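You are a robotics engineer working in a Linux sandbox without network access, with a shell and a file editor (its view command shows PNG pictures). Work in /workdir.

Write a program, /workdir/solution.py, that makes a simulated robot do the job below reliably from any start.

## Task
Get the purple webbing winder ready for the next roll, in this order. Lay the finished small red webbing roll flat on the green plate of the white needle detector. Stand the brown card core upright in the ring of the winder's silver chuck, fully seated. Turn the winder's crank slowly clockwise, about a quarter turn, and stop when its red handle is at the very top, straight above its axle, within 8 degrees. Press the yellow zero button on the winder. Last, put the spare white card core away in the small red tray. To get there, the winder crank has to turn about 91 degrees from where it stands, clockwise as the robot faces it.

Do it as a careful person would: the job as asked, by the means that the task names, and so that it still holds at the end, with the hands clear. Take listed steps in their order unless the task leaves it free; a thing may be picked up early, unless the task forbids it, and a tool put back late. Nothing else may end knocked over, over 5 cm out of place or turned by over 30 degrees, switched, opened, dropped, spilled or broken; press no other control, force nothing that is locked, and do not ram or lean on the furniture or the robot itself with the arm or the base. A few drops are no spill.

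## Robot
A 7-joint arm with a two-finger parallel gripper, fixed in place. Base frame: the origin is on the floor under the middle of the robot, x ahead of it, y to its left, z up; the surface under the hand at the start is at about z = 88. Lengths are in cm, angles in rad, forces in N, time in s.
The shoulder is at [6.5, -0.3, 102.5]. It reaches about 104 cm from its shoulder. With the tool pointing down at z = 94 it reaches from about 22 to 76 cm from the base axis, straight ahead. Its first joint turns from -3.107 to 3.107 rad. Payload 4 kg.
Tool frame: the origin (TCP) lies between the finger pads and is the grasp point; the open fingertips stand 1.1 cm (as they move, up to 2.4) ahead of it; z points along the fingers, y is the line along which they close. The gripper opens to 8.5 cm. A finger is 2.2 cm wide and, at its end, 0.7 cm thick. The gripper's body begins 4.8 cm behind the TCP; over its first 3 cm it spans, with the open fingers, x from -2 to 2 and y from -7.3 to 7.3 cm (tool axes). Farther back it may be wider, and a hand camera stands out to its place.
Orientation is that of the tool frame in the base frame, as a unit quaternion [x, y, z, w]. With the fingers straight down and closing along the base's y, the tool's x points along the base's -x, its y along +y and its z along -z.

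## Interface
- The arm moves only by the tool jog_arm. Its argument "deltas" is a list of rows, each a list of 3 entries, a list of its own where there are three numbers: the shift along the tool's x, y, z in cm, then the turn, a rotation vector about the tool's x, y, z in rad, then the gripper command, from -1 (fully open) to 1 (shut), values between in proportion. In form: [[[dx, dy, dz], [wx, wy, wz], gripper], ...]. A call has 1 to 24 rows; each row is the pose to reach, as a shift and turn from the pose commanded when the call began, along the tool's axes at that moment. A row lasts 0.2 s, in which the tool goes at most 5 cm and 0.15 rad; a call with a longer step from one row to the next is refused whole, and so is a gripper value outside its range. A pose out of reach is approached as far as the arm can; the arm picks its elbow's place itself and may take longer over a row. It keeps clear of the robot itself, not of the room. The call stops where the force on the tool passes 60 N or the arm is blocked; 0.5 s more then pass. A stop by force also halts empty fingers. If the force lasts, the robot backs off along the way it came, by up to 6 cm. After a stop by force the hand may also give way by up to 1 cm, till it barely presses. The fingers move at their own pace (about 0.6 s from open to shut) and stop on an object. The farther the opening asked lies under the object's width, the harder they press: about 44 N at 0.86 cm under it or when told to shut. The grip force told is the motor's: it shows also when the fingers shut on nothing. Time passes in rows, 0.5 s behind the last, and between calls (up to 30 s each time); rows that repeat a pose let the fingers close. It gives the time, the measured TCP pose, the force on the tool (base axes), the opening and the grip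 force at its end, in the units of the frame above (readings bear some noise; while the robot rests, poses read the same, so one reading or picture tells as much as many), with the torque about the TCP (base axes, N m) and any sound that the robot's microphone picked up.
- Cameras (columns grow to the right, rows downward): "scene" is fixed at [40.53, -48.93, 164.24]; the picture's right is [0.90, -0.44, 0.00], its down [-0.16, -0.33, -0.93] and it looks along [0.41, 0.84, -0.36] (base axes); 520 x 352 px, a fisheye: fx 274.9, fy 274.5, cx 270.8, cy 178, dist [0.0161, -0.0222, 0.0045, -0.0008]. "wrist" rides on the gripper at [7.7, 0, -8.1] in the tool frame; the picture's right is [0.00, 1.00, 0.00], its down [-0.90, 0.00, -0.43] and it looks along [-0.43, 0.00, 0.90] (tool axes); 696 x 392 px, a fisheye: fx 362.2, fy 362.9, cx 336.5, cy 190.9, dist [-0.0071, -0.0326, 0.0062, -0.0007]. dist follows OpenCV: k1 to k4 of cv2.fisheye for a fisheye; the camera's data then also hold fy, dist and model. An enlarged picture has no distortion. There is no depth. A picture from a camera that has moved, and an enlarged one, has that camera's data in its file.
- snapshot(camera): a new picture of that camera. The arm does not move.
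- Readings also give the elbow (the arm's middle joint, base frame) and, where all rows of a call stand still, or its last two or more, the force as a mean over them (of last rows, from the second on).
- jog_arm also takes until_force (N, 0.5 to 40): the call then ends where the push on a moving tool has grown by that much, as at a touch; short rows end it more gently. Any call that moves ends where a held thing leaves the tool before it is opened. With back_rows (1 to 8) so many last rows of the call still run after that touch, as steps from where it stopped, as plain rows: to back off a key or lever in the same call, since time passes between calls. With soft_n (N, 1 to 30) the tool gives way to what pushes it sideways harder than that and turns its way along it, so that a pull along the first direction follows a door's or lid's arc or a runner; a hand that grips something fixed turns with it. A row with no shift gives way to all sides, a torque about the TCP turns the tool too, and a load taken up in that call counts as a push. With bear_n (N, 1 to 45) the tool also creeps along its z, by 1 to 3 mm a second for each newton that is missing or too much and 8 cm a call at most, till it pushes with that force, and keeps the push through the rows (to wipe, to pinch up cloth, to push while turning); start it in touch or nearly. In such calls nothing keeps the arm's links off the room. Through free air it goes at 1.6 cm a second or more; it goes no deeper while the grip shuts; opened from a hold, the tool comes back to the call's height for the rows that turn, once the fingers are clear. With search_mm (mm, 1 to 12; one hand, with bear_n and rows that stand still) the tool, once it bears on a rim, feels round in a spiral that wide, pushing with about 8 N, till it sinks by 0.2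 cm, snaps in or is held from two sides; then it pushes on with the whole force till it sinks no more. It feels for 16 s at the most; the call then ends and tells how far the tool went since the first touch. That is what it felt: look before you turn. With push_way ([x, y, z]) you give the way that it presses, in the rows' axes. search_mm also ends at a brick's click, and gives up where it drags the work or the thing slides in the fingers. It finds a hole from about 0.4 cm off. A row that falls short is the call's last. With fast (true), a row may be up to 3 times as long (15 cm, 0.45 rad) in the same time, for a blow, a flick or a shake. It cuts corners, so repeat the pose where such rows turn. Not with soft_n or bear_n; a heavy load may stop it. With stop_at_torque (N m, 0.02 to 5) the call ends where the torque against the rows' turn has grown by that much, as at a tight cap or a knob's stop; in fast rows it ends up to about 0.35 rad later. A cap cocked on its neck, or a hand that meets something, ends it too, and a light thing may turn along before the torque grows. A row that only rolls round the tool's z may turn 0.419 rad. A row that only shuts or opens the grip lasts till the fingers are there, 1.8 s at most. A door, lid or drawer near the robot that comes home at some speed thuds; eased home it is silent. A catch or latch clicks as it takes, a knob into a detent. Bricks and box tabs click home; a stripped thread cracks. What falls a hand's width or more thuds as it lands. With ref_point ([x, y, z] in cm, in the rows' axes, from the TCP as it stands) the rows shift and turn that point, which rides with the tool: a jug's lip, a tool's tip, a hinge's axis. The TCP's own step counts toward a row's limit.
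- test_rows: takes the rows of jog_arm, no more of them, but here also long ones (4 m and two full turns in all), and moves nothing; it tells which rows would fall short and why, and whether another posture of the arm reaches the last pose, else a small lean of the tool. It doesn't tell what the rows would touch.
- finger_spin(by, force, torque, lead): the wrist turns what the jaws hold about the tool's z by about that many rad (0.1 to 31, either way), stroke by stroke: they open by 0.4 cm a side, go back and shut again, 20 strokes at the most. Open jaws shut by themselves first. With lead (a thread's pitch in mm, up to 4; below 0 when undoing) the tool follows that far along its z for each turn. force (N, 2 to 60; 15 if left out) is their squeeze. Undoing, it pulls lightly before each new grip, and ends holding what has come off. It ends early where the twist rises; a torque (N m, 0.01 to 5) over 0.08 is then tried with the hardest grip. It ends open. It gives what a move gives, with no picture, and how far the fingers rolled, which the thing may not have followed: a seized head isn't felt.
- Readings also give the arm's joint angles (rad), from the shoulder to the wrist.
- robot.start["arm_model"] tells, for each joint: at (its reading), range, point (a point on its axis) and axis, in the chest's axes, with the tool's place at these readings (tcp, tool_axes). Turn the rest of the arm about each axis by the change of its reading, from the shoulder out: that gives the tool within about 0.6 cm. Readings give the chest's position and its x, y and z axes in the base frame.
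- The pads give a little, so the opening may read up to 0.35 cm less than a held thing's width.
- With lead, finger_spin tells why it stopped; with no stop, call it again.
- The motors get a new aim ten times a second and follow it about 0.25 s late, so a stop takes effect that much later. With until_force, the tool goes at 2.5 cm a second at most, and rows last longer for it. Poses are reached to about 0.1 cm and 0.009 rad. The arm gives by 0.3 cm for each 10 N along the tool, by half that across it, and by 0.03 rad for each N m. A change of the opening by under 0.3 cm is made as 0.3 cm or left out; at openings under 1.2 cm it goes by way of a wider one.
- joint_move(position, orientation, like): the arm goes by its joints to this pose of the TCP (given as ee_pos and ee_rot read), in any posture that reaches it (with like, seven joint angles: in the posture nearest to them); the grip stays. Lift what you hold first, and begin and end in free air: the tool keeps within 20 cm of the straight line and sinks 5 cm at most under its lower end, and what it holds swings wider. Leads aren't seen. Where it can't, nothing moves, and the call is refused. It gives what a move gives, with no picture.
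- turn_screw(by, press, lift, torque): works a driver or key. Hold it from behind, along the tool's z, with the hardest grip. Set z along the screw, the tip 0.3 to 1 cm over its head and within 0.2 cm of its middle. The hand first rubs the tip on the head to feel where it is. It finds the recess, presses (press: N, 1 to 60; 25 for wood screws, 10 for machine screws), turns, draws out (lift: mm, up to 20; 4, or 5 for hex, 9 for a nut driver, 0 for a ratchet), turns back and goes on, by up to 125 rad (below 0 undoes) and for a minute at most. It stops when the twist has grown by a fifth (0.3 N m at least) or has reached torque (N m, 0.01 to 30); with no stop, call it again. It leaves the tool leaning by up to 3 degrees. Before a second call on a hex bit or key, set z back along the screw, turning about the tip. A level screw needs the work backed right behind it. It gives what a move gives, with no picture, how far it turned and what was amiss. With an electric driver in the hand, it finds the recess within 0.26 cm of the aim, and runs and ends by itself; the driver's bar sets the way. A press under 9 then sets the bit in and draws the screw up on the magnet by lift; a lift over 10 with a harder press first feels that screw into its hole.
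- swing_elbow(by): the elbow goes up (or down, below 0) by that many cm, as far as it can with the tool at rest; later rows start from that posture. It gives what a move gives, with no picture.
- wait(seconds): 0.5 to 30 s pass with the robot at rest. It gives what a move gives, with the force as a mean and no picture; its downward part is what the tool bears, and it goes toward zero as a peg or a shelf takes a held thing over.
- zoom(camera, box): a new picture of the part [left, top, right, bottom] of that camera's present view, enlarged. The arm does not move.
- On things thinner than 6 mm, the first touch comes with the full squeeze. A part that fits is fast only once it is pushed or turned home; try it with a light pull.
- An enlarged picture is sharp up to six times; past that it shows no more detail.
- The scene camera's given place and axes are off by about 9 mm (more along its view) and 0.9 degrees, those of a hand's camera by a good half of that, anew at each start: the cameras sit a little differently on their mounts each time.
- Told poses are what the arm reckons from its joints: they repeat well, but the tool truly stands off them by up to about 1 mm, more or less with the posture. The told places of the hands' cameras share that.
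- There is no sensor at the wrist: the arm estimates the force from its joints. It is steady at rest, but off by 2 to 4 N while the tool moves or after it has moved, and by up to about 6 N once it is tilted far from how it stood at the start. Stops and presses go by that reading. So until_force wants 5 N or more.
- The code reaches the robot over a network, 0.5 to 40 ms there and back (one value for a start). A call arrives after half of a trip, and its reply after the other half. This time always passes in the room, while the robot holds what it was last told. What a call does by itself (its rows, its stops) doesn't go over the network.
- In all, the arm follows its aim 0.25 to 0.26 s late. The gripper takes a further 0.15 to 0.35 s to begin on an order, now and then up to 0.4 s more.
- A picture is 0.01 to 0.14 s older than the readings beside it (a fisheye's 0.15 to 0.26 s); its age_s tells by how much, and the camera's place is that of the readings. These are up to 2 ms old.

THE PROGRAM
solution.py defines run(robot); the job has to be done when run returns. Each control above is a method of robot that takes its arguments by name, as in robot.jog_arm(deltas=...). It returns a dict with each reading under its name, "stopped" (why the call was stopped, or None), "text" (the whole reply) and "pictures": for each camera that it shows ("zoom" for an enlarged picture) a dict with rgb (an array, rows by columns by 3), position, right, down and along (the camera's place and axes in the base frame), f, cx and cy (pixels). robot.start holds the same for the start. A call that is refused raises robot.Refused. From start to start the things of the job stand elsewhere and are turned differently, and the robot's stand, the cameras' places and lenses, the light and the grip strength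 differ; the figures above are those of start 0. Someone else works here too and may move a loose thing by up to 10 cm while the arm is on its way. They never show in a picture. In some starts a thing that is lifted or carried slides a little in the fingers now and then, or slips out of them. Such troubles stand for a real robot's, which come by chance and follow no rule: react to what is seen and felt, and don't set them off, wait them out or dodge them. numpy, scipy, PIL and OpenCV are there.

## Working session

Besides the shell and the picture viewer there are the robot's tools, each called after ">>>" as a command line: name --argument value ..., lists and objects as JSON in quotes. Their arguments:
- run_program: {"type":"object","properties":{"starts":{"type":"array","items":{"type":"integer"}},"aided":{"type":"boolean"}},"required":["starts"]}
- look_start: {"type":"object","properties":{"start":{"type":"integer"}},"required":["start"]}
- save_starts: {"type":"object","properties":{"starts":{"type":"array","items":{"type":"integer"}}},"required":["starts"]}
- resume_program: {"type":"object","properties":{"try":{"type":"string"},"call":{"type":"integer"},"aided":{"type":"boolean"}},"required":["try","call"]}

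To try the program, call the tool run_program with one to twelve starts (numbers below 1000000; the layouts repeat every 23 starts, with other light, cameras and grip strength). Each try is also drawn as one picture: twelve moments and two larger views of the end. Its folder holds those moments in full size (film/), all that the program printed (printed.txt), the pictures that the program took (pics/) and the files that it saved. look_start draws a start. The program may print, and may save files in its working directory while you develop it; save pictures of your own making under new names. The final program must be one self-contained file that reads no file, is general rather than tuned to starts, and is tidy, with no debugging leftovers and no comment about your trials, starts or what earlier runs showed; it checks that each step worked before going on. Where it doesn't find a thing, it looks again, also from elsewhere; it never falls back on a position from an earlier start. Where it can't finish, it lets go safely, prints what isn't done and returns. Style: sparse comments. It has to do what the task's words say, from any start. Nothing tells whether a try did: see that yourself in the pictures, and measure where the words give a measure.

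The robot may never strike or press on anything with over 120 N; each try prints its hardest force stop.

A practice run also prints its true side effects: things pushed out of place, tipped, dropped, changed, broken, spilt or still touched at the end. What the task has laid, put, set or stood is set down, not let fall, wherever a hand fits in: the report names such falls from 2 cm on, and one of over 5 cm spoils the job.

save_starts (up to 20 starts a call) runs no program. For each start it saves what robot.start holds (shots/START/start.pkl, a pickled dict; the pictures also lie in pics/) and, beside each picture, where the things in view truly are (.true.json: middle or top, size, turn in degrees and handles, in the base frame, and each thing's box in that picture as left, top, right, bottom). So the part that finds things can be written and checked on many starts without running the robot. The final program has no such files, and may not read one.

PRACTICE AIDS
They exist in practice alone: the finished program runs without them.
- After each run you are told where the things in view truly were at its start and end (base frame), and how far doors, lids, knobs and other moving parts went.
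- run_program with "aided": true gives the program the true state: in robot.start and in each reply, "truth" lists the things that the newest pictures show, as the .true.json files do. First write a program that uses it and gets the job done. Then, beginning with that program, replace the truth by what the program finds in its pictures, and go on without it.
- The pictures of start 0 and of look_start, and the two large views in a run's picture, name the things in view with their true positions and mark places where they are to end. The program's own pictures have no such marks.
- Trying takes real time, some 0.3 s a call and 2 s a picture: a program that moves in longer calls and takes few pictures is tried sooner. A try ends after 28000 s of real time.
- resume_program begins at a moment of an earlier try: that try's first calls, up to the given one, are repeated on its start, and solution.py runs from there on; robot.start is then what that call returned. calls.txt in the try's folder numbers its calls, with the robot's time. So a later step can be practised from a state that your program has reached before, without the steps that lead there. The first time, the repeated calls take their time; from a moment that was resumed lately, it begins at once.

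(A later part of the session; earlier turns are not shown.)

```bash
cd /workdir; cat src/10_base.py src/20_view.py
```

```text
"""Ready the webbing winder: roll off, fresh core on, crank up, counter zeroed, spare core away.

Lengths are in cm and angles in degrees. Things are found with the hand camera; the sizes below
describe the things themselves, with heights counted from the bench top.
"""
from collections import namedtuple
from contextlib import suppress
from functools import partial
from itertools import chain, islice, product

import cv2
import numpy as np
from scipy.ndimage import map_coordinates
from scipy.optimize import least_squares
from scipy.spatial.transform import Rotation as Rot

UP = np.array([0.0, 0.0, 1.0])
BENCH = 88.0

Tube = namedtuple("Tube", "outer inner height")
CORE = Tube(2.61, 1.94, 5.5)
ROLL = Tube(5.47, 1.9, 2.5)
RED, BROWN, WHITE, TRAY, CRANK = "red roll", "brown core", "white core", "red tray", "crank"
TUBES = {RED: ROLL, BROWN: CORE, WHITE: CORE}
TRAY_SIZE = np.array([15.0, 10.0, 5.5])
TRAY_WALL = 0.35
PLATE_TOP, PANEL_HEIGHT = 6.3, 14.0
CLUTTER_TOP = 7.0

# The winder's own frame lies on the bench under the chuck, with x toward the zero button.
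PLATTER_RADIUS, PLATTER_TOP = 5.93, 11.4
RING_INNER, RING_OUTER, RING_TOP = 3.17, 3.84, 12.6
BUTTON, BUTTON_X, BUTTON_TOP = Tube(1.14, 0, 0.4), 15.0, 16.9
HANDLE, HANDLE_X = Tube(1.3, 0, 7.8), -13.6
AXLE_HEIGHT, CRANK_LENGTH, CRANK_X = 9.5, 6.0, -8.7
BENCH_FRONT = -31.0
WINDER_BOXES = [
    ((-10.0, -11.3, 0), (47.0, 11.3, 2.0)),
    ((-7.6, -6.6, 0), (7.6, 6.6, 11.0)),
    ((10.0, -4.8, 0), (18.5, 4.8, 16.2)),
    ((3.8, -7.0, 11.0), (20.0, -4.2, 15.8)),
    ((20.0, -10.5, 0), (46.0, 10.5, 18.0)),
]

CAMERA_PLACE = np.array([7.7, 0.0, -8.1])
CAMERA_GAZE = np.array([-0.43, 0.0, 0.903])
PAD_EDGES = [((1.0, 4.45, 0.87), (1.0, 4.8, 0.87)), ((0.6, 4.245, 1.08), (-0.6, 4.245, 1.08)),
             ((-1.045, 4.245, 0.4), (-1.045, 4.245, -2.0)), ((1.1, 4.84, 0.7), (1.1, 4.84, 0.3))]
FULLY_OPEN = 8.5
HOVER = 6.7
HANDLE_LAG = 1.0  # the pads give, so the handle trails the hand
EDGE_POINTS = 72


class Failed(Exception):
    """The job cannot go on."""


class Mishap(Failed):
    """A step went wrong, but may be tried again."""


class NoWay(Mishap):
    """A move would not be clear or within reach."""


Lie = namedtuple("Lie", "centre axis")
Edge = namedtuple("Edge", "points outward shows dark_inside", defaults=(True, False))


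class Fit(namedtuple("Fit", "x seen met")):
    def good(self, least_seen, least_met):
        return self.seen >= least_seen and self.met >= least_met * self.seen


class Pose(namedtuple("Pose", "pos axes")):
    def shifted(self, by):
        return Pose(self.pos + by, self.axes)

    def carry(self, points):
        return self.pos + points @ self.axes.T


def turn(axis, degrees):
    c, s = np.cos(np.radians(degrees)), np.sin(np.radians(degrees))
    return np.roll([[1, 0, 0], [0, c, -s], [0, s, c]], "xyz".index(axis), (0, 1))


def hand(yaw, tilt, lean=0.0):
    """Tool axes: fingers down, the camera's side toward yaw, the tips tilted that way."""
    return turn("z", yaw) @ turn("y", -tilt) @ turn("x", lean) * [1, -1, -1]


def wrap(degrees):
    return (degrees + 180) % 360 - 180


def heading(degrees):
    a = np.radians(degrees)
    return np.stack([np.cos(a), np.sin(a), np.zeros_like(a)], -1)


def direction(vector):
    return np.degrees(np.arctan2(vector[1], vector[0]))


def at_height(point, z):
    return np.array([point[0], point[1], z], float)


def apart(a, b):
    return float(np.hypot(a[0] - b[0], a[1] - b[1]))


def unit(vector):
    return vector / np.linalg.norm(vector)


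def slant(axis):
    return np.degrees(np.arccos(min(abs(axis[2]), 1.0)))


def alike(a, b, cm, degrees):
    return np.linalg.norm(a.centre - b.centre) < cm and abs(a.axis @ b.axis) > np.cos(np.radians(degrees))


def upright_to(axis):
    """The least rotation that takes the vertical to the axis."""
    x, y, z = axis
    k = 1 / max(1 + z, 1e-9)
    return np.array([[1 - k * x * x, -k * x * y, x], [-k * x * y, 1 - k * y * y, y], [-x, -y, z]])


def circle(centre, radius, axis=UP, n=48):
    return centre + radius * heading(np.arange(n) * 360 / n) @ upright_to(axis).T


def cylinder(tube, lie, n=32):
    return np.vstack([circle(lie.centre + s * lie.axis * tube.height / 2, tube.outer, lie.axis, n) for s in (-1, 1)])


def rim(centre, radius, axis=UP):
    outward = circle(0, 1, axis, EDGE_POINTS)
    return Edge(centre + radius * outward, outward)


def box_corners(foot, yaw, size):
    corners = np.array([[x, y, z] for x in (-0.5, 0.5) for y in (-0.5, 0.5) for z in (0, 1)])
    return foot + (corners * size) @ turn("z", yaw).T


def tip_reach(opening):
    """How far the fingertips stand ahead of the TCP."""
    return np.sqrt(5.75 ** 2 - (opening / 2 - 0.57) ** 2) - 3.3


def finger_parts(opening):
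    """The links of both fingers in the tool frame, each as (ball centres, ball radius)."""
    y, z = opening / 2, tip_reach(opening)
    swing = np.arctan2(z + 3.3, y - 0.57) - np.arctan2(4.4, 3.7) - 0.13
    knuckle = (3.06 + 3.18 * np.cos(swing), -8.35 + 3.18 * np.sin(swing))
    inner, outer = (y + 0.75, z - 4.45), (y + 2.55, z - 5.1)
    bars = [((y + 0.38, z - 0.38), (y + 0.38, z - 3.5), 0.38, 1.1),
            ((y + 0.6, z - 1.5), (y + 0.7, z - 3.8), 0.55, 1.1),
            (inner, outer, 0.6, 1.4), (outer, knuckle, 0.65, 1.4), (inner, (1.3, -7.75), 0.6, 1.95)]
    parts = []
    for side in (-1, 1):
        for a, b, radius, half in bars:
            n = int(apart(a, b) / 0.9) + 2
            parts.append((np.array([[x, side * p[0], p[1]] for p in np.linspace(a, b, n)
                                    for x in (radius - half, 0, half - radius)]), radius))
    return parts


def hand_balls(opening):
    """Fingers, gripper body, camera and wrist as rows of x, y, z, radius in the tool frame."""
    body = [[0, 0, -10.2, 3.9], [0, 0, -13, 4.2], [0, 0, -17, 4.5], [0, 0, -22, 4.5], [0, 0, -27, 4.7],
            [0, 0, -31, 5.5], [-4.6, 0, -7.6, 2.2], [-4.6, 0, -9.2, 2.2], [8.3, 0, -9.2, 2.1],
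            [5.5, 0, -11, 1.3], [6, 2.5, -15.5, 2.6], [6, -2.5, -15.5, 2.6]]
    return np.vstack([np.c_[p, np.full(len(p), r)] for p, r in finger_parts(opening)] + [body])


def tube_balls(tube, lie):
    ends = cylinder(Tube(tube.outer - 0.3, 0, tube.height - 0.6), lie, int(7 * tube.outer))
    return np.c_[ends, np.full(len(ends), 0.3)]


def grow(mask, radius):
    """Dilate a mask by so many pixels, or erode it if the radius is negative."""
    disc = cv2.getStructuringElement(cv2.MORPH_ELLIPSE, (2 * abs(radius) + 1,) * 2)
    return (cv2.dilate if radius > 0 else cv2.erode)(mask.astype(np.uint8), disc) > 0


def colour_mask(rgb, name):
    hsv = cv2.cvtColor(cv2.GaussianBlur(rgb, (0, 0), 0.7).astype(np.float32) / 255, cv2.COLOR_RGB2HSV)
    hue, sat, val = np.moveaxis(hsv, -1, 0)
    centre, width, least_sat, least_val = {"red": (0, 13, 0.4, 0.1), "yellow": (55, 19, 0.33, 0.4),
                                           "green": (158, 30, 0.3, 0.15), "brown": (28, 13, 0.27, 0.05)}[name]
    glare = np.interp(val, (0.85, 1), (1, 0.65))  # it washes colours out
    return (abs(wrap(hue - centre)) < width) & (sat > glare * least_sat) & (val > least_val)


def tint(rgb):
    """How warm and how yellowish colours are, whatever their brightness."""
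    return np.log(rgb + 1.0) @ [[1, -2], [0, 3], [-1, -1]]


def blobs(mask, least):
    """The mask's connected parts of at least so many pixels, largest first."""
    _, labels, stats, _ = cv2.connectedComponentsWithStats(mask.astype(np.uint8))
    areas = stats[1:, cv2.CC_STAT_AREA]
    return [labels == i + 1 for i in np.argsort(-areas) if areas[i] >= least]


class View:
    """A picture of the hand camera; mount corrects the camera's told place (shift, turn; tool axes)."""

    def __init__(self, picture, tool, opening, mount):
        self.picture, self.tool, self.opening = picture, tool, opening
        self.rgb = np.ascontiguousarray(picture["rgb"], np.uint8)
        self.smooth = cv2.GaussianBlur(self.rgb.astype(np.float32), (0, 0), 0.7)
        self.focal = np.array([picture["f"], picture.get("fy", picture["f"])], float)
        self.middle = np.array([picture["cx"], picture["cy"]], float)
        self.angles = np.linspace(0, 1.35, 700)
        if picture.get("model") == "fisheye":
            self.radii = self.angles * np.polyval([*picture["dist"][::-1], 1], self.angles ** 2)
        else:
            self.radii = np.tan(self.angles)
        self.remount(mount)

    def placed(self, mount):
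        told = np.array([self.picture[k] for k in ("right", "down", "along")], float).T
        return (np.array(self.picture["position"], float) + self.tool.axes @ mount[:3],
                Rot.from_rotvec(self.tool.axes @ mount[3:]).as_matrix() @ told)

    def remount(self, mount):
        self.pos, self.axes = self.placed(mount)
        self.clear = ~grow(grow(self.rgb.max(-1) < 6, -4), 8)
        self.clear[:2] = self.clear[-2:] = self.clear[:, :2] = self.clear[:, -2:] = False
        for points, radius in finger_parts(self.opening):
            self.hide(self.tool.carry(points), radius + (0.2 if mount.any() else 0.9))

    def hide(self, points, margin):
        self.clear &= ~self.cover(points, margin)

    def cover(self, points, margin=0.0):
        """The pixels that the convex body with these corners takes up."""
        hull = cv2.convexHull(np.round(self.project(points)).astype(np.int32))
        mask = cv2.fillConvexPoly(np.zeros(self.rgb.shape[:2], np.uint8), hull, 1)
        if margin:
            cv2.polylines(mask, [hull], True, 1, int(2 * margin / self.pixel_size(points.mean(0))) + 1)
        return mask > 0

    def pixel_size(self, point):
        return np.linalg.norm(point - self.pos) / self.focal[0]

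    def project(self, points, mount=None):
        pos, axes = (self.pos, self.axes) if mount is None else self.placed(mount)
        v = (np.asarray(points, float) - pos) @ axes
        r = np.maximum(np.hypot(v[..., 0], v[..., 1]), 1e-9)
        bent = np.interp(np.arctan2(r, v[..., 2]), self.angles, self.radii)
        return self.middle + self.focal * v[..., :2] * (bent / r)[..., None]

    def straighten(self, points):
        """Like project, for a lens without distortion."""
        v = (points - self.pos) @ self.axes
        return self.focal[0] * v[:, :2] / np.maximum(v[:, 2:], 0.1)

    def on_level(self, pixels, z, mount=None):
        """Where the pixels' rays meet the height z."""
        pos, axes = (self.pos, self.axes) if mount is None else self.placed(mount)
        m = (np.asarray(pixels, float) - self.middle) / self.focal
        r = np.maximum(np.linalg.norm(m, axis=-1), 1e-9)
        t = np.interp(r, self.radii, self.angles)
        rays = np.concatenate([m * (np.sin(t) / r)[..., None], np.cos(t)[..., None]], -1) @ axes.T
        return pos + rays * ((z - pos[2]) / np.minimum(rays[..., 2], -1e-3))[..., None]

    def read(self, pixels, image=None):
        """Colours (or values of image) at a 2-d array of pixels, and which of them are in clear view."""
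        uv = np.asarray(pixels, np.float32)
        values = cv2.remap(self.smooth if image is None else image, uv, None, cv2.INTER_LINEAR)
        return values, cv2.remap(self.clear.astype(np.uint8), uv, None, cv2.INTER_NEAREST) > 0

    def flatten(self, grid, image=None):
        return self.read(self.project(grid), image)

    def sees(self, points):
        return self.flatten(np.atleast_2d(points)[None])[1][0]


def level_grid(centre, half, step):
    offsets = np.arange(-half, half + step / 2, step)
    x, y = np.meshgrid(offsets, offsets, indexing="ij")
    return np.asarray(centre, float) + np.stack([x, y, np.zeros_like(x)], -1)


def grain_matches(a, b, grid):
    """Pixels of two views that show the same spots of the bench's grain."""
    patch, search = 14, 22
    flats = []
    for view in (a, b):
        rgb, seen = view.flatten(grid)
        grey = np.log(rgb.mean(-1) + 10)
        wood = grow(grow(colour_mask(rgb.astype(np.uint8), "brown"), 8), -8)
        flats.append((cv2.GaussianBlur(grey, (0, 0), 1) - cv2.GaussianBlur(grey, (0, 0), 8), seen & wood))
    usable = grow(flats[0][1] & flats[1][1], -patch)
    edge = patch + search + 1
    usable[:edge] = usable[-edge:] = usable[:, :edge] = usable[:, -edge:] = False
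    spots = cv2.goodFeaturesToTrack(flats[0][0], 150, 0.01, 10, mask=usable.astype(np.uint8), blockSize=15)
    here, there = [], []
    for j, i in np.zeros((0, 2), int) if spots is None else spots[:, 0].astype(int):
        likeness = cv2.matchTemplate(flats[1][0][i - edge:i + edge + 1, j - edge:j + edge + 1],
                                     flats[0][0][i - patch:i + patch + 1, j - patch:j + patch + 1],
                                     cv2.TM_CCOEFF_NORMED)
        u, v = np.unravel_index(likeness.argmax(), likeness.shape)
        if likeness[u, v] > 0.75 and 0 < min(u, v) and max(u, v) < len(likeness) - 1:
            shift = [k - search - 1 + (c[0] - c[2]) / min(2 * (c[0] + c[2] - 2 * c[1]), -1e-9)
                     for k, c in ((u, likeness[u - 1:u + 2, v]), (v, likeness[u, v - 1:v + 2]))]
            here.append(grid[i, j])
            there.append(grid[i, j] + np.array([*shift, 0]) * (grid[1, 0, 0] - grid[0, 0, 0]))
    return a.project(np.reshape(here, (-1, 3))), b.project(np.reshape(there, (-1, 3)))


def finger_outline(views):
    """Each pixel's signed distance from the open fingers: they alone are without colour in every view."""
    chroma = np.max([np.ptp(view.smooth, axis=-1) for view in views], 0)
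    fingers = (chroma < 0.5 * np.median(chroma)).astype(np.uint8)
    out, inside = (cv2.distanceTransform(mask, cv2.DIST_L2, 5) for mask in (1 - fingers, fingers))
    return cv2.GaussianBlur(out - inside, (0, 0), 0.8)


def calibrate(views, centre):
    """The camera's mount error that fits the fingers' outline and makes the views agree on the grain.

    Also returns whether it does so well.
    """
    mount, grid = np.zeros(6), level_grid(at_height(centre, BENCH), 42, 0.16)
    outline, pad = finger_outline(views), np.vstack([np.linspace(a, b, 6) for a, b in PAD_EDGES])
    pads = views[0].tool.carry(np.vstack([pad, pad * [1, -1, 1]]))

    def pad_gaps(x):
        return map_coordinates(outline, views[0].project(pads, x)[:, ::-1].T, order=1, mode="nearest")

    def grain_gaps(x):
        return np.vstack([a.on_level(p, BENCH, x) - b.on_level(q, BENCH, x) for a, b, p, q in pairs])[:, :2]

    for stages in (((0, 0.4), (0.05, 0.4)), ((0.15, 0.4), (0.15, 0.1))):
        pairs = [(a, b, *grain_matches(a, b, grid)) for i, a in enumerate(views) for b in views[:i]]
        for weight, scale in stages:
            mount = least_squares(lambda x: np.r_[grain_gaps(x).ravel(), weight * pad_gaps(x), 0.1 * x[:3], 5 * x[3:]],
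                                  mount, loss="cauchy", f_scale=scale, x_scale=[1, 1, 1, 0.02, 0.02, 0.02]).x
        for view in views:
            view.remount(mount)
    agreeing = (np.linalg.norm(grain_gaps(mount), axis=1) < 0.3).sum()
    return mount, agreeing > 40 and np.median(abs(pad_gaps(mount))) < 2


def hull_distance(corners, points):
    """Signed distance of 2-d points from the convex hull of the corners."""
    hull = corners[cv2.convexHull(corners.astype(np.float32), returnPoints=False).ravel()]
    edges = np.roll(hull, -1, 0) - hull
    normals = edges[:, ::-1] * [1, -1] / np.maximum(np.linalg.norm(edges, axis=1, keepdims=True), 1e-9)
    return (points @ normals.T - (hull * normals).sum(1)).max(1)


def fit_outline(shown, body, guesses):
    """Fit the convex body(x) to coloured patches, given as (view, patch) pairs.

    Returns x and the shares of the body's outline that are in view and that run along a patch's border.
    """
    borders = []
    for view, patch in shown:
        contours = cv2.findContours(patch.astype(np.uint8), cv2.RETR_EXTERNAL, cv2.CHAIN_APPROX_NONE)[0]
        pixels = np.vstack([c[:, 0] for c in contours] + [np.zeros((0, 2), int)])
        pixels = pixels[grow(view.clear, -1)[pixels[:, 1], pixels[:, 0]]]
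        if len(pixels) < 15:
            return Fit(np.array(guesses[0], float), 0.0, 0.0)
        borders.append((view, view.straighten(view.on_level(pixels, view.pos[2] - 10))))

    def misses(x):
        corners = body(x)
        return np.concatenate([hull_distance(view.straighten(corners), border[::2]) + 0.5 for view, border in borders])

    fits = []
    for x in guesses:
        for scale in (6, 1.5):
            fit = least_squares(misses, x, loss="cauchy", f_scale=scale, x_scale="jac", max_nfev=25)
            x = fit.x
        fits.append(fit)
    x = min(fits, key=lambda fit: fit.cost).x
    corners, shares = body(x), []
    for view, border in borders:
        ring = corners[cv2.convexHull(view.straighten(corners).astype(np.float32), returnPoints=False).ravel()]
        outline = np.vstack([np.linspace(a, b, int(np.linalg.norm(b - a) / 0.3) + 1, endpoint=False)
                             for a, b in zip(ring, np.roll(ring, -1, 0))])
        seen = view.sees(outline)
        gaps = np.linalg.norm(view.straighten(outline)[:, None] - border, axis=-1).min(1)
        shares.append([seen.mean(), (seen & (gaps < max(2.5, 0.3 / view.pixel_size(corners.mean(0))))).mean()])
    return Fit(x, *np.mean(shares, 0))


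def trace(view, edge, reach):
    """Along an expected edge: the strongest one within reach, its normal, and where it is found and in view."""
    steps = np.linspace(-reach, reach, 33)
    pixels = view.project(edge.points[:, None] + steps[:, None] * edge.outward[:, None])
    rgb, seen = view.read(pixels)
    seen = seen.all(1) & edge.shows
    slope = np.gradient(np.log(rgb + 25), axis=1)
    slope = slope.mean(-1) if edge.dark_inside else np.linalg.norm(slope, axis=-1) / np.sqrt(3)
    slope = cv2.GaussianBlur(slope, (5, 3), 0) * (1 - 0.4 * (steps / reach) ** 2)
    best, rows = slope.argmax(1), np.arange(len(pixels))
    stride = pixels[:, 17] - pixels[:, 16]
    length = np.maximum(np.linalg.norm(stride, axis=1), 1e-9)
    found = seen & (best > 0) & (best < 32) & (slope[rows, best] > 0.008 * length)
    return pixels[rows, best], stride / length[:, None], found, seen


def fit_edges(views, edges, x, reaches=(0.55, 0.4, 0.3)):
    """Fit the expected edges(x, eye) to those in the views; returns like fit_outline."""
    def misses(x):
        return np.concatenate([
            ((view.project(edge.points) - pixels) * normal).sum(1)[found]
            * min(1.0, view.pixel_size(edge.points[0]) / 0.08)
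            for view, row in zip(views, traces) for edge, (pixels, normal, found, _) in zip(edges(x, view.pos), row)])

    x = np.array(x, float)
    for reach in reaches:
        expected = [edges(x, view.pos) for view in views]
        traces = [[trace(view, edge, reach) for edge in row] for view, row in zip(views, expected)]
        gaps = misses(x)
        if len(gaps) < 20:
            return Fit(x, 0.0, 0.0)
        slopes = np.array([misses(x + 0.01 * d) - gaps for d in np.eye(len(x))]) / 0.01
        step = np.zeros(len(x))
        for scale in reach * np.array([12, 6, 4, 3, 3]):
            weighted = slopes / (1 + ((gaps + step @ slopes) / scale) ** 2)
            step = -np.linalg.solve(weighted @ slopes.T + 8 * np.eye(len(x)), weighted @ gaps)
        x = x + step
    total = sum(np.sum(edge.shows * np.ones(EDGE_POINTS)) for row in expected for edge in row)
    return Fit(x, sum(seen.sum() for row in traces for *_, seen in row) / total, (abs(misses(x)) < 1).sum() / total)


def ring_scores(view, grid, axis):
    """For each point of a grid: by how much nearly all of a core's end face there outshines its hole."""
    bright = np.log(view.smooth.mean(-1) + 15)
    u, v = circle(np.zeros(3), 1.0, axis, 4)[:2]
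    middle, along_u, along_v = [p.astype(np.float32) for p in (
        view.project(grid), *((view.project(grid + w) - view.project(grid - w)) / 2 for w in (u, v)))]
    rises = []
    for c, s, _ in heading(np.arange(0, 360, 18)):
        (hole, a), (face, b) = [view.read(middle + float(r * c) * along_u + float(r * s) * along_v, bright)
                                for r in (CORE.inner - 0.4, (CORE.inner + CORE.outer) / 2)]
        rises.append(np.where(a & b, face - hole, 9))
    rises = np.sort(rises, 0)
    count = (rises < 9).sum(0)
    sight = view.pos - grid
    facing = sight @ axis > 0.35 * np.linalg.norm(sight, axis=-1)
    return np.where(facing & (count >= 11), np.take_along_axis(rises, count[None] // 4, 0)[0], -9)


def lump_scores(view, grid):
    """For each point of a grid: how fully sharp edges enclose a plain patch of a core's size round it."""
    step = grid[1, 0, 0] - grid[0, 0, 0]
    rgb, seen = view.flatten(grid)
    slope = np.linalg.norm(np.gradient(np.log(rgb + 25), axis=(0, 1)), axis=(0, 3))
    sharp = (slope - cv2.GaussianBlur(slope, (0, 0), 0.6 / step)).clip(0, 0.03) / 0.03 * seen
    radii = np.linalg.norm(level_grid([0, 0, 0], 4, step), axis=-1)
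    ring, disc = (part / part.sum() for part in (abs(radii - CORE.outer - 0.5) < step, radii < CORE.outer - 0.7))
    return (cv2.filter2D(cv2.dilate(sharp, np.ones((round(1.4 / step),) * 2)), -1, ring)
            - cv2.filter2D(4 * sharp + ~seen, -1, disc))


def peaks(scores, least, most):
    tops = np.argwhere((scores >= cv2.dilate(scores, np.ones((11, 11)))) & (scores > least))
    return sorted(map(tuple, tops), key=lambda p: -scores[p])[:most]
```

```bash
cd /workdir; cat src/25_find.py
```

```text
def patches(view, colour, z, least, most):
    """Patches of a colour, each with its points at the height z, whose area there lies in the range."""
    for patch in blobs(colour_mask(view.rgb, colour) & view.clear, 20):
        points = view.on_level(np.argwhere(patch)[:, ::-1], z)[:, :2].astype(np.float32)
        if least < cv2.contourArea(cv2.convexHull(points)) < most and apart(points.mean(0), view.pos) < 70:
            yield patch, points


def best_fit(fits, least_seen, least_met):
    return max((fit for fit in fits if fit.good(least_seen, least_met)), key=lambda fit: fit.met, default=None)


def find_roll(view, z):
    """The roll, lying flat with its middle at the height z."""
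    def body(x):
        return cylinder(ROLL._replace(outer=x[2]), Lie(at_height(x, z), UP))

    fits = [fit_outline([(view, patch)], body, [[*points.mean(0), ROLL.outer]])
            for patch, points in patches(view, "red", z, 45, 220)]
    fit = best_fit([fit for fit in fits if abs(fit.x[2] - ROLL.outer + 0.1) < 0.5], 0.5, 0.7)
    return fit and Lie(at_height(fit.x, z), UP)


def find_tray(view):
    """The tray's foot and yaw."""
    def body(x):
        return box_corners(at_height(x, BENCH), x[2], TRAY_SIZE)

    fits = []
    for patch, points in patches(view, "red", BENCH + TRAY_SIZE[2] / 2, 70, 450):
        middle, _, yaw = cv2.minAreaRect(points)
        fits.append(fit_outline([(view, patch)], body, [[*middle, yaw + k] for k in (0, 45, 90, 135)]))
    fit = best_fit(fits, 0.55, 0.8)
    return fit and (at_height(fit.x, BENCH), fit.x[2])


def find_plate(view):
    """The middle, yaw and size of what shows of the green plate; its x points away from the robot."""
    for _, points in patches(view, "green", BENCH + PLATE_TOP, 450, 1400):
        (x, y), size, yaw = cv2.minAreaRect(points)
        quarters = round((direction([x, y]) - yaw) / 90)
        if min(size) > 18 and max(size) < 45:
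            return np.array([x, y, BENCH + PLATE_TOP]), yaw + 90 * quarters, np.roll(size, quarters)
    return None


def find_button(view, chuck):
    """The top of the yellow button behind the chuck, whose foot on the bench is given."""
    top = chuck[2] + BUTTON_TOP

    def body(x):
        return cylinder(BUTTON, Lie(at_height(x, top - BUTTON.height), UP))

    def on_winder(middle):
        _, green, blue = view.flatten(circle(at_height(middle, top - 0.5), 2.6)[None])[0][0].T
        return (abs(apart(middle, chuck) - BUTTON_X) < 2 and (middle - chuck[:2]) @ chuck[:2] > 0
                and (blue > 0.93 * green).mean() > 0.6)

    fit = best_fit([fit_outline([(view, patch)], body, [points.mean(0)])
                    for patch, points in patches(view, "yellow", top, 2, 9) if on_winder(points.mean(0))], 0.8, 0.7)
    return fit and at_height(fit.x, top)


def find_chuck(view, near):
    """The foot of the bare chuck's axis on the bench."""
    def rims(x, eye):
        return [rim(x + top * UP, radius) for radius, top in (
            (PLATTER_RADIUS, PLATTER_TOP), (RING_OUTER, RING_TOP), (RING_INNER, RING_TOP))]

    fits = [fit_edges([view], rims, start, (0.35, 0.25, 0.25)) for start in (near, *circle(near, 0.5, n=6))]
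    fit = best_fit([fit for fit in fits if abs(fit.x[2] - near[2]) < 0.7], 0.7, 0.55)
    return fit and at_height(fit.x, near[2])


def find_handle(views, winder):
    """The crank's angle, clockwise from the robot's left, from two views or more."""
    def body(x):
        return cylinder(HANDLE, Lie(winder.handle(*x), winder.axes[:, 0]))

    reds = [colour_mask(view.rgb, "red") & view.clear for view in views]
    covers = {angle: [view.cover(body([angle])) for view in views] for angle in range(-90, 270, 10)}
    likely = sorted(covers, key=lambda a: -sum((r & c).sum() / (c.sum() + 50) for r, c in zip(reds, covers[a])))
    fits = [fit_outline([(view, red & grow(cover, 8)) for view, red, cover in zip(views, reds, covers[angle])],
                        body, [[angle, HANDLE_X, CRANK_LENGTH]]) for angle in likely[:4]]
    fit = best_fit([fit for fit in fits if abs(fit.x[2] - CRANK_LENGTH) < 0.8], 0.6, 0.6)
    return fit and float(fit.x[0])


def tube_edges(tube, lie, eye):
    """The inner and outer rim of the end that faces the eye, then the rest of the tube's outline."""
    axis = lie.axis * np.copysign(1, (eye - lie.centre) @ lie.axis)
    near = lie.centre + tube.height / 2 * axis
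    facing, aside = unit(eye - near) @ axis, np.cross(axis, eye - near) + 1e-9
    frame = np.array([np.cross(unit(aside), axis), unit(aside), axis])
    visible = np.degrees(np.arccos(min(tube.outer / np.linalg.norm(aside), 1)))

    def flank(outward):
        """How wide the tube's side looks next to these points of the rim."""
        return tube.height * (outward @ (eye - near) - tube.outer) / np.linalg.norm(eye - near)

    t = np.linspace(-0.9, 0.9, EDGE_POINTS // 4)
    ones = np.ones(len(t))
    near_rim = 180 + t * (180 - visible) if facing > 0 else t * visible
    angles = np.r_[near_rim, t * visible, ones * visible, -ones * visible]
    radial, heights = heading(angles) @ frame, np.r_[ones, -ones, t, t] * tube.height / 2
    points = lie.centre + tube.outer * radial + heights[:, None] * axis
    outward = np.cross(np.vstack([np.cross(axis, radial[:2 * len(t)]), [axis] * 2 * len(t)]), eye - points)
    # the roll's face does not stand out against its side, so only its outline counts
    least, most = (0.7, np.inf) if tube == CORE else (0.1, 0.1)
    shows = np.r_[ones * facing < 0.3, flank(radial[len(t):2 * len(t)]) > least, np.r_[ones, ones] * facing < 0.8]
    hole, face = rim(near, tube.inner, axis), rim(near, tube.outer, axis)
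    return [hole._replace(shows=facing >= 0.3, dark_inside=tube == CORE),
            face._replace(shows=(facing >= 0.3) & (flank(face.outward) <= most)),
            Edge(points, outward / np.linalg.norm(outward, axis=1, keepdims=True), shows)]


def core_kind(view, lie, wood):
    """Which core shows there, if any; wood is the bench's tint."""
    hole, face = tube_edges(CORE, lie, view.pos)[:2]
    lying = slant(lie.axis) > 60
    card = rim(lie.centre, 1.2, unit(view.pos - lie.centre)).points if lying else (hole.points + face.points) / 2
    rgb, seen = view.flatten(np.stack([card, hole.points - 0.4 * hole.outward]))
    if seen.all(0).mean() < 0.4:
        return None
    card, inside = rgb[:, seen.all(0)] + 1
    colour = np.median(card, 0)
    if np.median(abs(np.log(card / colour)).max(1)) > 0.28 or not lying and np.median(np.log(card / inside)) < 0.5:
        return None
    warmer = (tint(colour) - wood)[0]
    return BROWN if -0.33 < warmer < 0.15 else WHITE if -1 < warmer < 0 else None


def find_cores(view, z, wood):
    """The cores that stand with their middles at the height z, as (kind, lie), the clearest first."""
    grid = level_grid(view.on_level(view.middle, z + CORE.height / 2), 42, 0.3)
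    found = []
    for spot in peaks(ring_scores(view, grid, UP), 0.1, 8):
        fit = fit_edges([view], lambda x, eye: tube_edges(CORE, Lie(at_height(x, z), UP), eye)[:2], grid[spot][:2])
        lie = Lie(at_height(fit.x, z), UP)
        kind = fit.good(0.45, 0.66) and core_kind(view, lie, wood)
        if kind:
            found.append((fit.met, kind, lie))
    return [(kind, lie) for _, kind, lie in sorted(found, key=lambda f: -f[0])]


def nudged(lie, x):
    return Lie(lie.centre + x[:3], upright_to(lie.axis) @ unit(np.r_[x[3:], 5]))


def measure_tube(views, tube, guess):
    """Fit a tube's whole lie to views that show it near the guess."""
    def edges(x, eye):
        return tube_edges(tube, nudged(guess, x), eye)

    # a core's outer rim is left out of the wide search: from afar it is easily taken for the inner one
    rough = fit_edges(views, lambda x, eye: edges(x, eye)[::2 if tube == CORE else 1], np.zeros(5), (0.9, 0.8, 0.6))
    starts = [np.zeros(5), rough.x] if rough.good(0.3, 0.4) else [np.zeros(5)]
    fit = max((fit_edges(views, edges, x, (0.45, 0.35, 0.3)) for x in starts), key=lambda fit: fit.met)
    return fit._replace(x=nudged(guess, fit.x))


def roll_guesses(view):
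    """Rough lies of whatever looks like the roll, at any height and slant."""
    for patch, _ in patches(view, "red", BENCH + 8, 25, 400):
        guess = Lie(view.on_level(np.argwhere(patch).mean(0)[::-1], BENCH + 8), UP)
        for lean in (np.zeros(3), *circle(0, 4.5, n=4)):
            fit = fit_outline([(view, patch)], lambda x: cylinder(ROLL, nudged(guess, x)), [[0, 0, 0, *lean[:2]]])
            if fit.good(0.4, 0.6):
                yield nudged(guess, fit.x)


def core_guesses(view):
    """Rough lies of whatever looks like a core, standing or leaning at any height, or on its side."""
    def grid_at(height, step):
        return level_grid(view.on_level(view.middle, BENCH + height), view.pos[2] - BENCH - height, step)

    axes = [UP, *(unit(UP + lean) for lean in circle(0, 0.55, n=6))]
    for height in (6, 12, 17):
        grid = grid_at(height, 0.35)
        scores = np.array([ring_scores(view, grid, axis) for axis in axes])
        for i, j in peaks(scores.max(0), 0.25, 3):
            for k in {0, *np.argsort(-scores[:, i, j])[:2]}:
                yield Lie(grid[i, j] - CORE.height / 2 * axes[k], axes[k])
    for height in (3, 14):
        grid = grid_at(height, 0.16)
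        for spot in peaks(lump_scores(view, grid), 0.6, 10):
            for yaw in range(0, 180, 30):
                yield Lie(grid[spot], heading(yaw))
```

```bash
cd /workdir; cat src/28_room.py src/30_arm.py
```

```text
def outside(gaps):
    """Signed distance from a body, given the signed gaps along its square directions."""
    return np.linalg.norm(np.maximum(gaps, 0), axis=-1) + np.minimum(gaps.max(-1), 0)


def box_solid(origin, yaw, low, high):
    axes, middle, half = turn("z", yaw), np.add(high, low) / 2, np.subtract(high, low) / 2
    return lambda points: outside(abs((points - origin) @ axes - middle) - half)


def rod_solid(centre, axis, radius, length):
    def distance(points):
        along = (points - centre) @ axis
        across = np.linalg.norm(points - centre - along[..., None] * axis, axis=-1)
        return outside(np.stack([across - radius, abs(along) - length / 2], -1))
    return distance


def tray_solids(foot, yaw):
    x, y, z = TRAY_SIZE / [2, 2, 1]
    t = TRAY_WALL
    return [box_solid(foot, yaw, low, high) for low, high in (
        ((-x, -y, 0), (x, y, t)), ((-x, -y, 0), (t - x, y, z)), ((x - t, -y, 0), (x, y, z)),
        ((-x, -y, 0), (x, t - y, z)), ((-x, y - t, 0), (x, y, z)))]


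def detector_solids(middle, yaw, size):
    x, y = size / 2 + 2.5
    return [box_solid(middle, yaw, (-x, -y, -PLATE_TOP), (x, y, 0)),
            box_solid(middle, yaw, (x - 2.5, -y, -PLATE_TOP), (x + 15, y, PANEL_HEIGHT))]


class Winder:
    def __init__(self, chuck, button):
        self.chuck, self.button, self.yaw = chuck, button, direction(button - chuck)
        self.axes = turn("z", self.yaw)
        self.seat = chuck + (PLATTER_TOP + CORE.height / 2) * UP

    def point(self, local):
        return self.chuck + self.axes @ local

    def inland(self, points):
        """How far the points lie behind the bench's front edge."""
        return (points - self.chuck) @ self.axes[:, 0] - BENCH_FRONT

    def handle(self, angle, x=HANDLE_X, reach=CRANK_LENGTH):
        return self.point(turn("x", angle) @ [x, reach, 0] + AXLE_HEIGHT * UP)

    def solids(self):
        return [box_solid(self.chuck, self.yaw, *box) for box in WINDER_BOXES] + [
            rod_solid(self.chuck + top / 2 * UP, UP, radius, top)
            for radius, top in ((PLATTER_RADIUS, PLATTER_TOP), (RING_OUTER, RING_TOP))]

    def crank_solids(self, angle):
        """The handle, then the crank's arm and hub."""
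        ahead = self.axes[:, 0]
        return [rod_solid(self.handle(angle), ahead, HANDLE.outer, HANDLE.height)] + [
            rod_solid(self.handle(angle, CRANK_X, reach), ahead, radius, 2.0)
            for reach, radius in ((0, 2.0), (2.5, 1.3), (4.2, 1.3), (CRANK_LENGTH, 1.3))]


class Room:
    """What the hand has to keep off: named solids, and whatever hides the bench's wood."""

    STEP = 0.5

    def __init__(self, middle, wood):
        self.grid, self.wood = level_grid(at_height(middle, BENCH), 80, self.STEP), wood
        self.free = np.zeros(self.grid.shape[:2], bool)
        self.solids = {"bench": [lambda points: points[..., 2] - BENCH], "clutter": [self.clutter]}
        self.mark_free(self.free)

    def mark_free(self, cells):
        self.free = self.free | cells
        self.gaps = self.STEP * cv2.distanceTransform(
            grow(grow(self.free, 3), -3).astype(np.uint8), cv2.DIST_L2, cv2.DIST_MASK_PRECISE)

    def gap(self, points):
        cells = np.round((points - self.grid[0, 0])[..., :2] / self.STEP).astype(int).clip(0, len(self.grid) - 1)
        return self.gaps[cells[..., 0], cells[..., 1]]

    def clutter(self, points):
        return outside(np.stack([self.gap(points) - self.STEP, points[..., 2] - BENCH - CLUTTER_TOP], -1))

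    def note(self, view):
        bare = colour_mask(view.rgb, "brown") & ((tint(view.smooth) - self.wood)[..., 1] < 0.15)
        bare, seen = view.flatten(self.grid, bare.astype(np.uint8))
        near = np.linalg.norm(self.grid - view.pos, axis=-1) < 65
        self.mark_free(grow(grow((bare > 0) & seen & near, -2), 2))

    def put(self, name, solids):
        self.solids[name] = solids
        self.mark_free(np.min([solid(self.grid) for solid in solids], 0) < 1.8)

    def distance(self, points, but=()):
        return np.min([solid(points) for name, solids in self.solids.items() if name not in but
                       for solid in solids], 0)

    def clearance(self, balls, poses, but=()):
        """The least gap that these balls, riding on the tool, leave over the poses."""
        return (self.distance(np.stack([pose.carry(balls[:, :3]) for pose in poses]), but) - balls[:, 3]).min()


class Arm:
    """Moves the tool through poses, each a pair of position and axes in the base frame."""

    def __init__(self, robot):
        self.robot, self.now, self.opening = robot, robot.start, FULLY_OPEN
        model = robot.start["arm_model"]
        joints = np.array(model["point"])
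        self.shoulder = np.array(robot.start["chest position"]) + [*joints[0, :2], joints[1, 2]]
        self.links = np.linalg.norm(np.diff([*joints[[1, 3, 5]], model["tcp"]], axis=0), axis=1)

    @property
    def pose(self):
        return Pose(np.array(self.now["ee_pos"], float), Rot.from_quat(self.now["ee_rot"]).as_matrix())

    def bearing(self, point):
        return direction(point[:2] - self.shoulder[:2])

    def posture(self, pose, slack=0.0):
        """Joint angles that reach the pose with the elbow up and some slack to the limits, or None."""
        upper, fore, tool = self.links
        to_wrist = pose.pos - tool * pose.axes[:, 2] - self.shoulder
        far = np.linalg.norm(to_wrist)
        if not 26 + slack < far < upper + fore - 0.8 - slack or np.hypot(*to_wrist[:2]) < 12 + slack:
            return None
        q1 = np.arctan2(to_wrist[1], to_wrist[0])
        q2 = np.arccos(to_wrist[2] / far) - np.arccos((upper ** 2 + far ** 2 - fore ** 2) / (2 * upper * far))
        q4 = np.pi - np.arccos((upper ** 2 + fore ** 2 - far ** 2) / (2 * upper * fore))
        wrist = turn("y", -np.degrees(q2 + q4)) @ turn("z", -np.degrees(q1)) @ pose.axes * [-1, -1, 1]
        q5, q6, q7 = (-np.arctan2(wrist[1, 2], wrist[0, 2]), np.arccos(np.clip(wrist[2, 2], -1, 1)),
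                      -np.arctan2(wrist[2, 1], -wrist[2, 0]))
        if min(2.0 - abs(q5), q6 - 0.25, 1.99 - q6, 2.85 - abs(q7)) > 0.04 * slack:
            return [float(q) for q in (q1, q2, 0, q4, q5, q6, q7)]
        return None

    def reaches(self, poses):
        return all(self.posture(pose) for pose in poses)

    def within_reach(self, pose):
        """The pose, shifted toward or away from the robot and, failing that, turned as far as the arm needs."""
        r, bearing, z, *angles = self.polar(pose)
        for share in np.linspace(0, 1, 6):
            eased = (1 - share) * np.array(angles) + [0, 35 * share, 0]
            for shift in sorted(range(-20, 21), key=abs):
                near = self.from_polar(r + shift, bearing, z, *eased)
                if self.posture(near, 1.0):
                    return near
        return pose

    def polar(self, pose):
        """Reach, bearing and height; then, counted from the bearing, the roll and the tilts ahead and aside."""
        bearing = self.bearing(pose.pos)
        axes = turn("z", -bearing) @ pose.axes
        tilting = upright_to(-axes[:, 2])
        aside, back, _ = Rot.from_matrix(tilting).as_rotvec(degrees=True)
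        return np.array([apart(pose.pos, self.shoulder), bearing, pose.pos[2],
                         direction(axes[:, 0] @ tilting), -back, aside])

    def from_polar(self, r, bearing, z, roll, ahead, aside):
        tilting = Rot.from_rotvec([aside, -ahead, 0], degrees=True).as_matrix()
        return Pose(at_height(self.shoulder + r * heading(bearing), z), turn("z", bearing) @ tilting @ hand(roll, 0))

    def between(self, first, last, step=3.0):
        """Rows from one pose to another, on an arc round the arm's first joint."""
        a, b = self.polar(first), self.polar(last)
        d = b - a
        length = np.linalg.norm([d[0], np.radians(d[1]) * max(a[0], b[0]), d[2]])
        n = int(max(length / step, (abs(d[1]) + abs(d[3]) + np.hypot(*d[4:])) / 8)) + 1
        return [self.from_polar(*row) for row in np.linspace(a, b, n + 1)[1:]]

    def call(self, control, **arguments):
        try:
            self.now = control(**arguments)
        except self.robot.Refused as refusal:
            raise NoWay(f"a move was refused ({refusal})") from refusal

    def follow(self, poses, **options):
        """Returns whether the tool got to the last pose without a stop."""
        grip = float(np.clip(1 - 2 * self.opening / FULLY_OPEN, -1, 1))
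        while poses:
            pos, axes = self.pose
            poses = self.between(self.pose, poses[0]) + poses[1:]
            batch, poses = poses[:24], poses[24:]
            self.call(self.robot.jog_arm, **options, deltas=[
                [(axes.T @ (p - pos)).tolist(), Rot.from_matrix(axes.T @ r).as_rotvec().tolist(), grip]
                for p, r in batch])
            if self.now["stopped"] or np.linalg.norm(self.pose.pos - batch[-1].pos) > 1.5:
                return False
        return True

    def move(self, pose, step=3.0, **options):
        return self.follow(self.between(self.pose, pose, step), **options)

    def swing(self, pose):
        self.call(self.robot.joint_move, position=pose.pos.tolist(), like=self.posture(pose),
                  orientation=Rot.from_matrix(pose.axes).as_quat().tolist())

    def raise_elbow(self):
        """The elbow drifts aside and down as the hand turns; bring it back up."""
        posture = self.posture(self.pose)
        sag = self.shoulder[2] + self.links[0] * np.cos(posture[1]) - self.now["elbow"][2] if posture else 0
        if sag > 2:
            self.call(self.robot.swing_elbow, by=float(sag))

    def twisted(self):
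        return abs(self.now["joint angles"][2]) > 1.3

    def grip(self, opening):
        self.opening = opening
        self.follow([self.pose] * 2)
        return self.now["grip_width"]

    def holds(self, width):
        """Whether the fingers press on something of about that width."""
        return (self.now["gripper_force"] > 2 and -0.4 < self.now["grip_width"] - width < 1
                and "left the tool" not in str(self.now["stopped"]))

    def look(self, mount):
        self.follow([self.pose])  # a picture is older than its readings, so the arm has to be at rest
        return View(self.robot.snapshot(camera="wrist")["pictures"]["wrist"], self.pose, self.now["grip_width"], mount)

    def viewpoint(self, target, distance, yaw, tilt):
        """A pose from which the camera looks at the target; yaw counts from the target's bearing."""
        turns = [hand(self.bearing(target) + yaw, tilt - steeper) for steeper in range(0, 30, 4)]
        poses = [Pose(target - axes @ (CAMERA_PLACE + distance * CAMERA_GAZE), axes) for axes in turns]
        return next((pose for pose in poses if self.posture(pose, 1.0)), None) or self.within_reach(poses[0])
```

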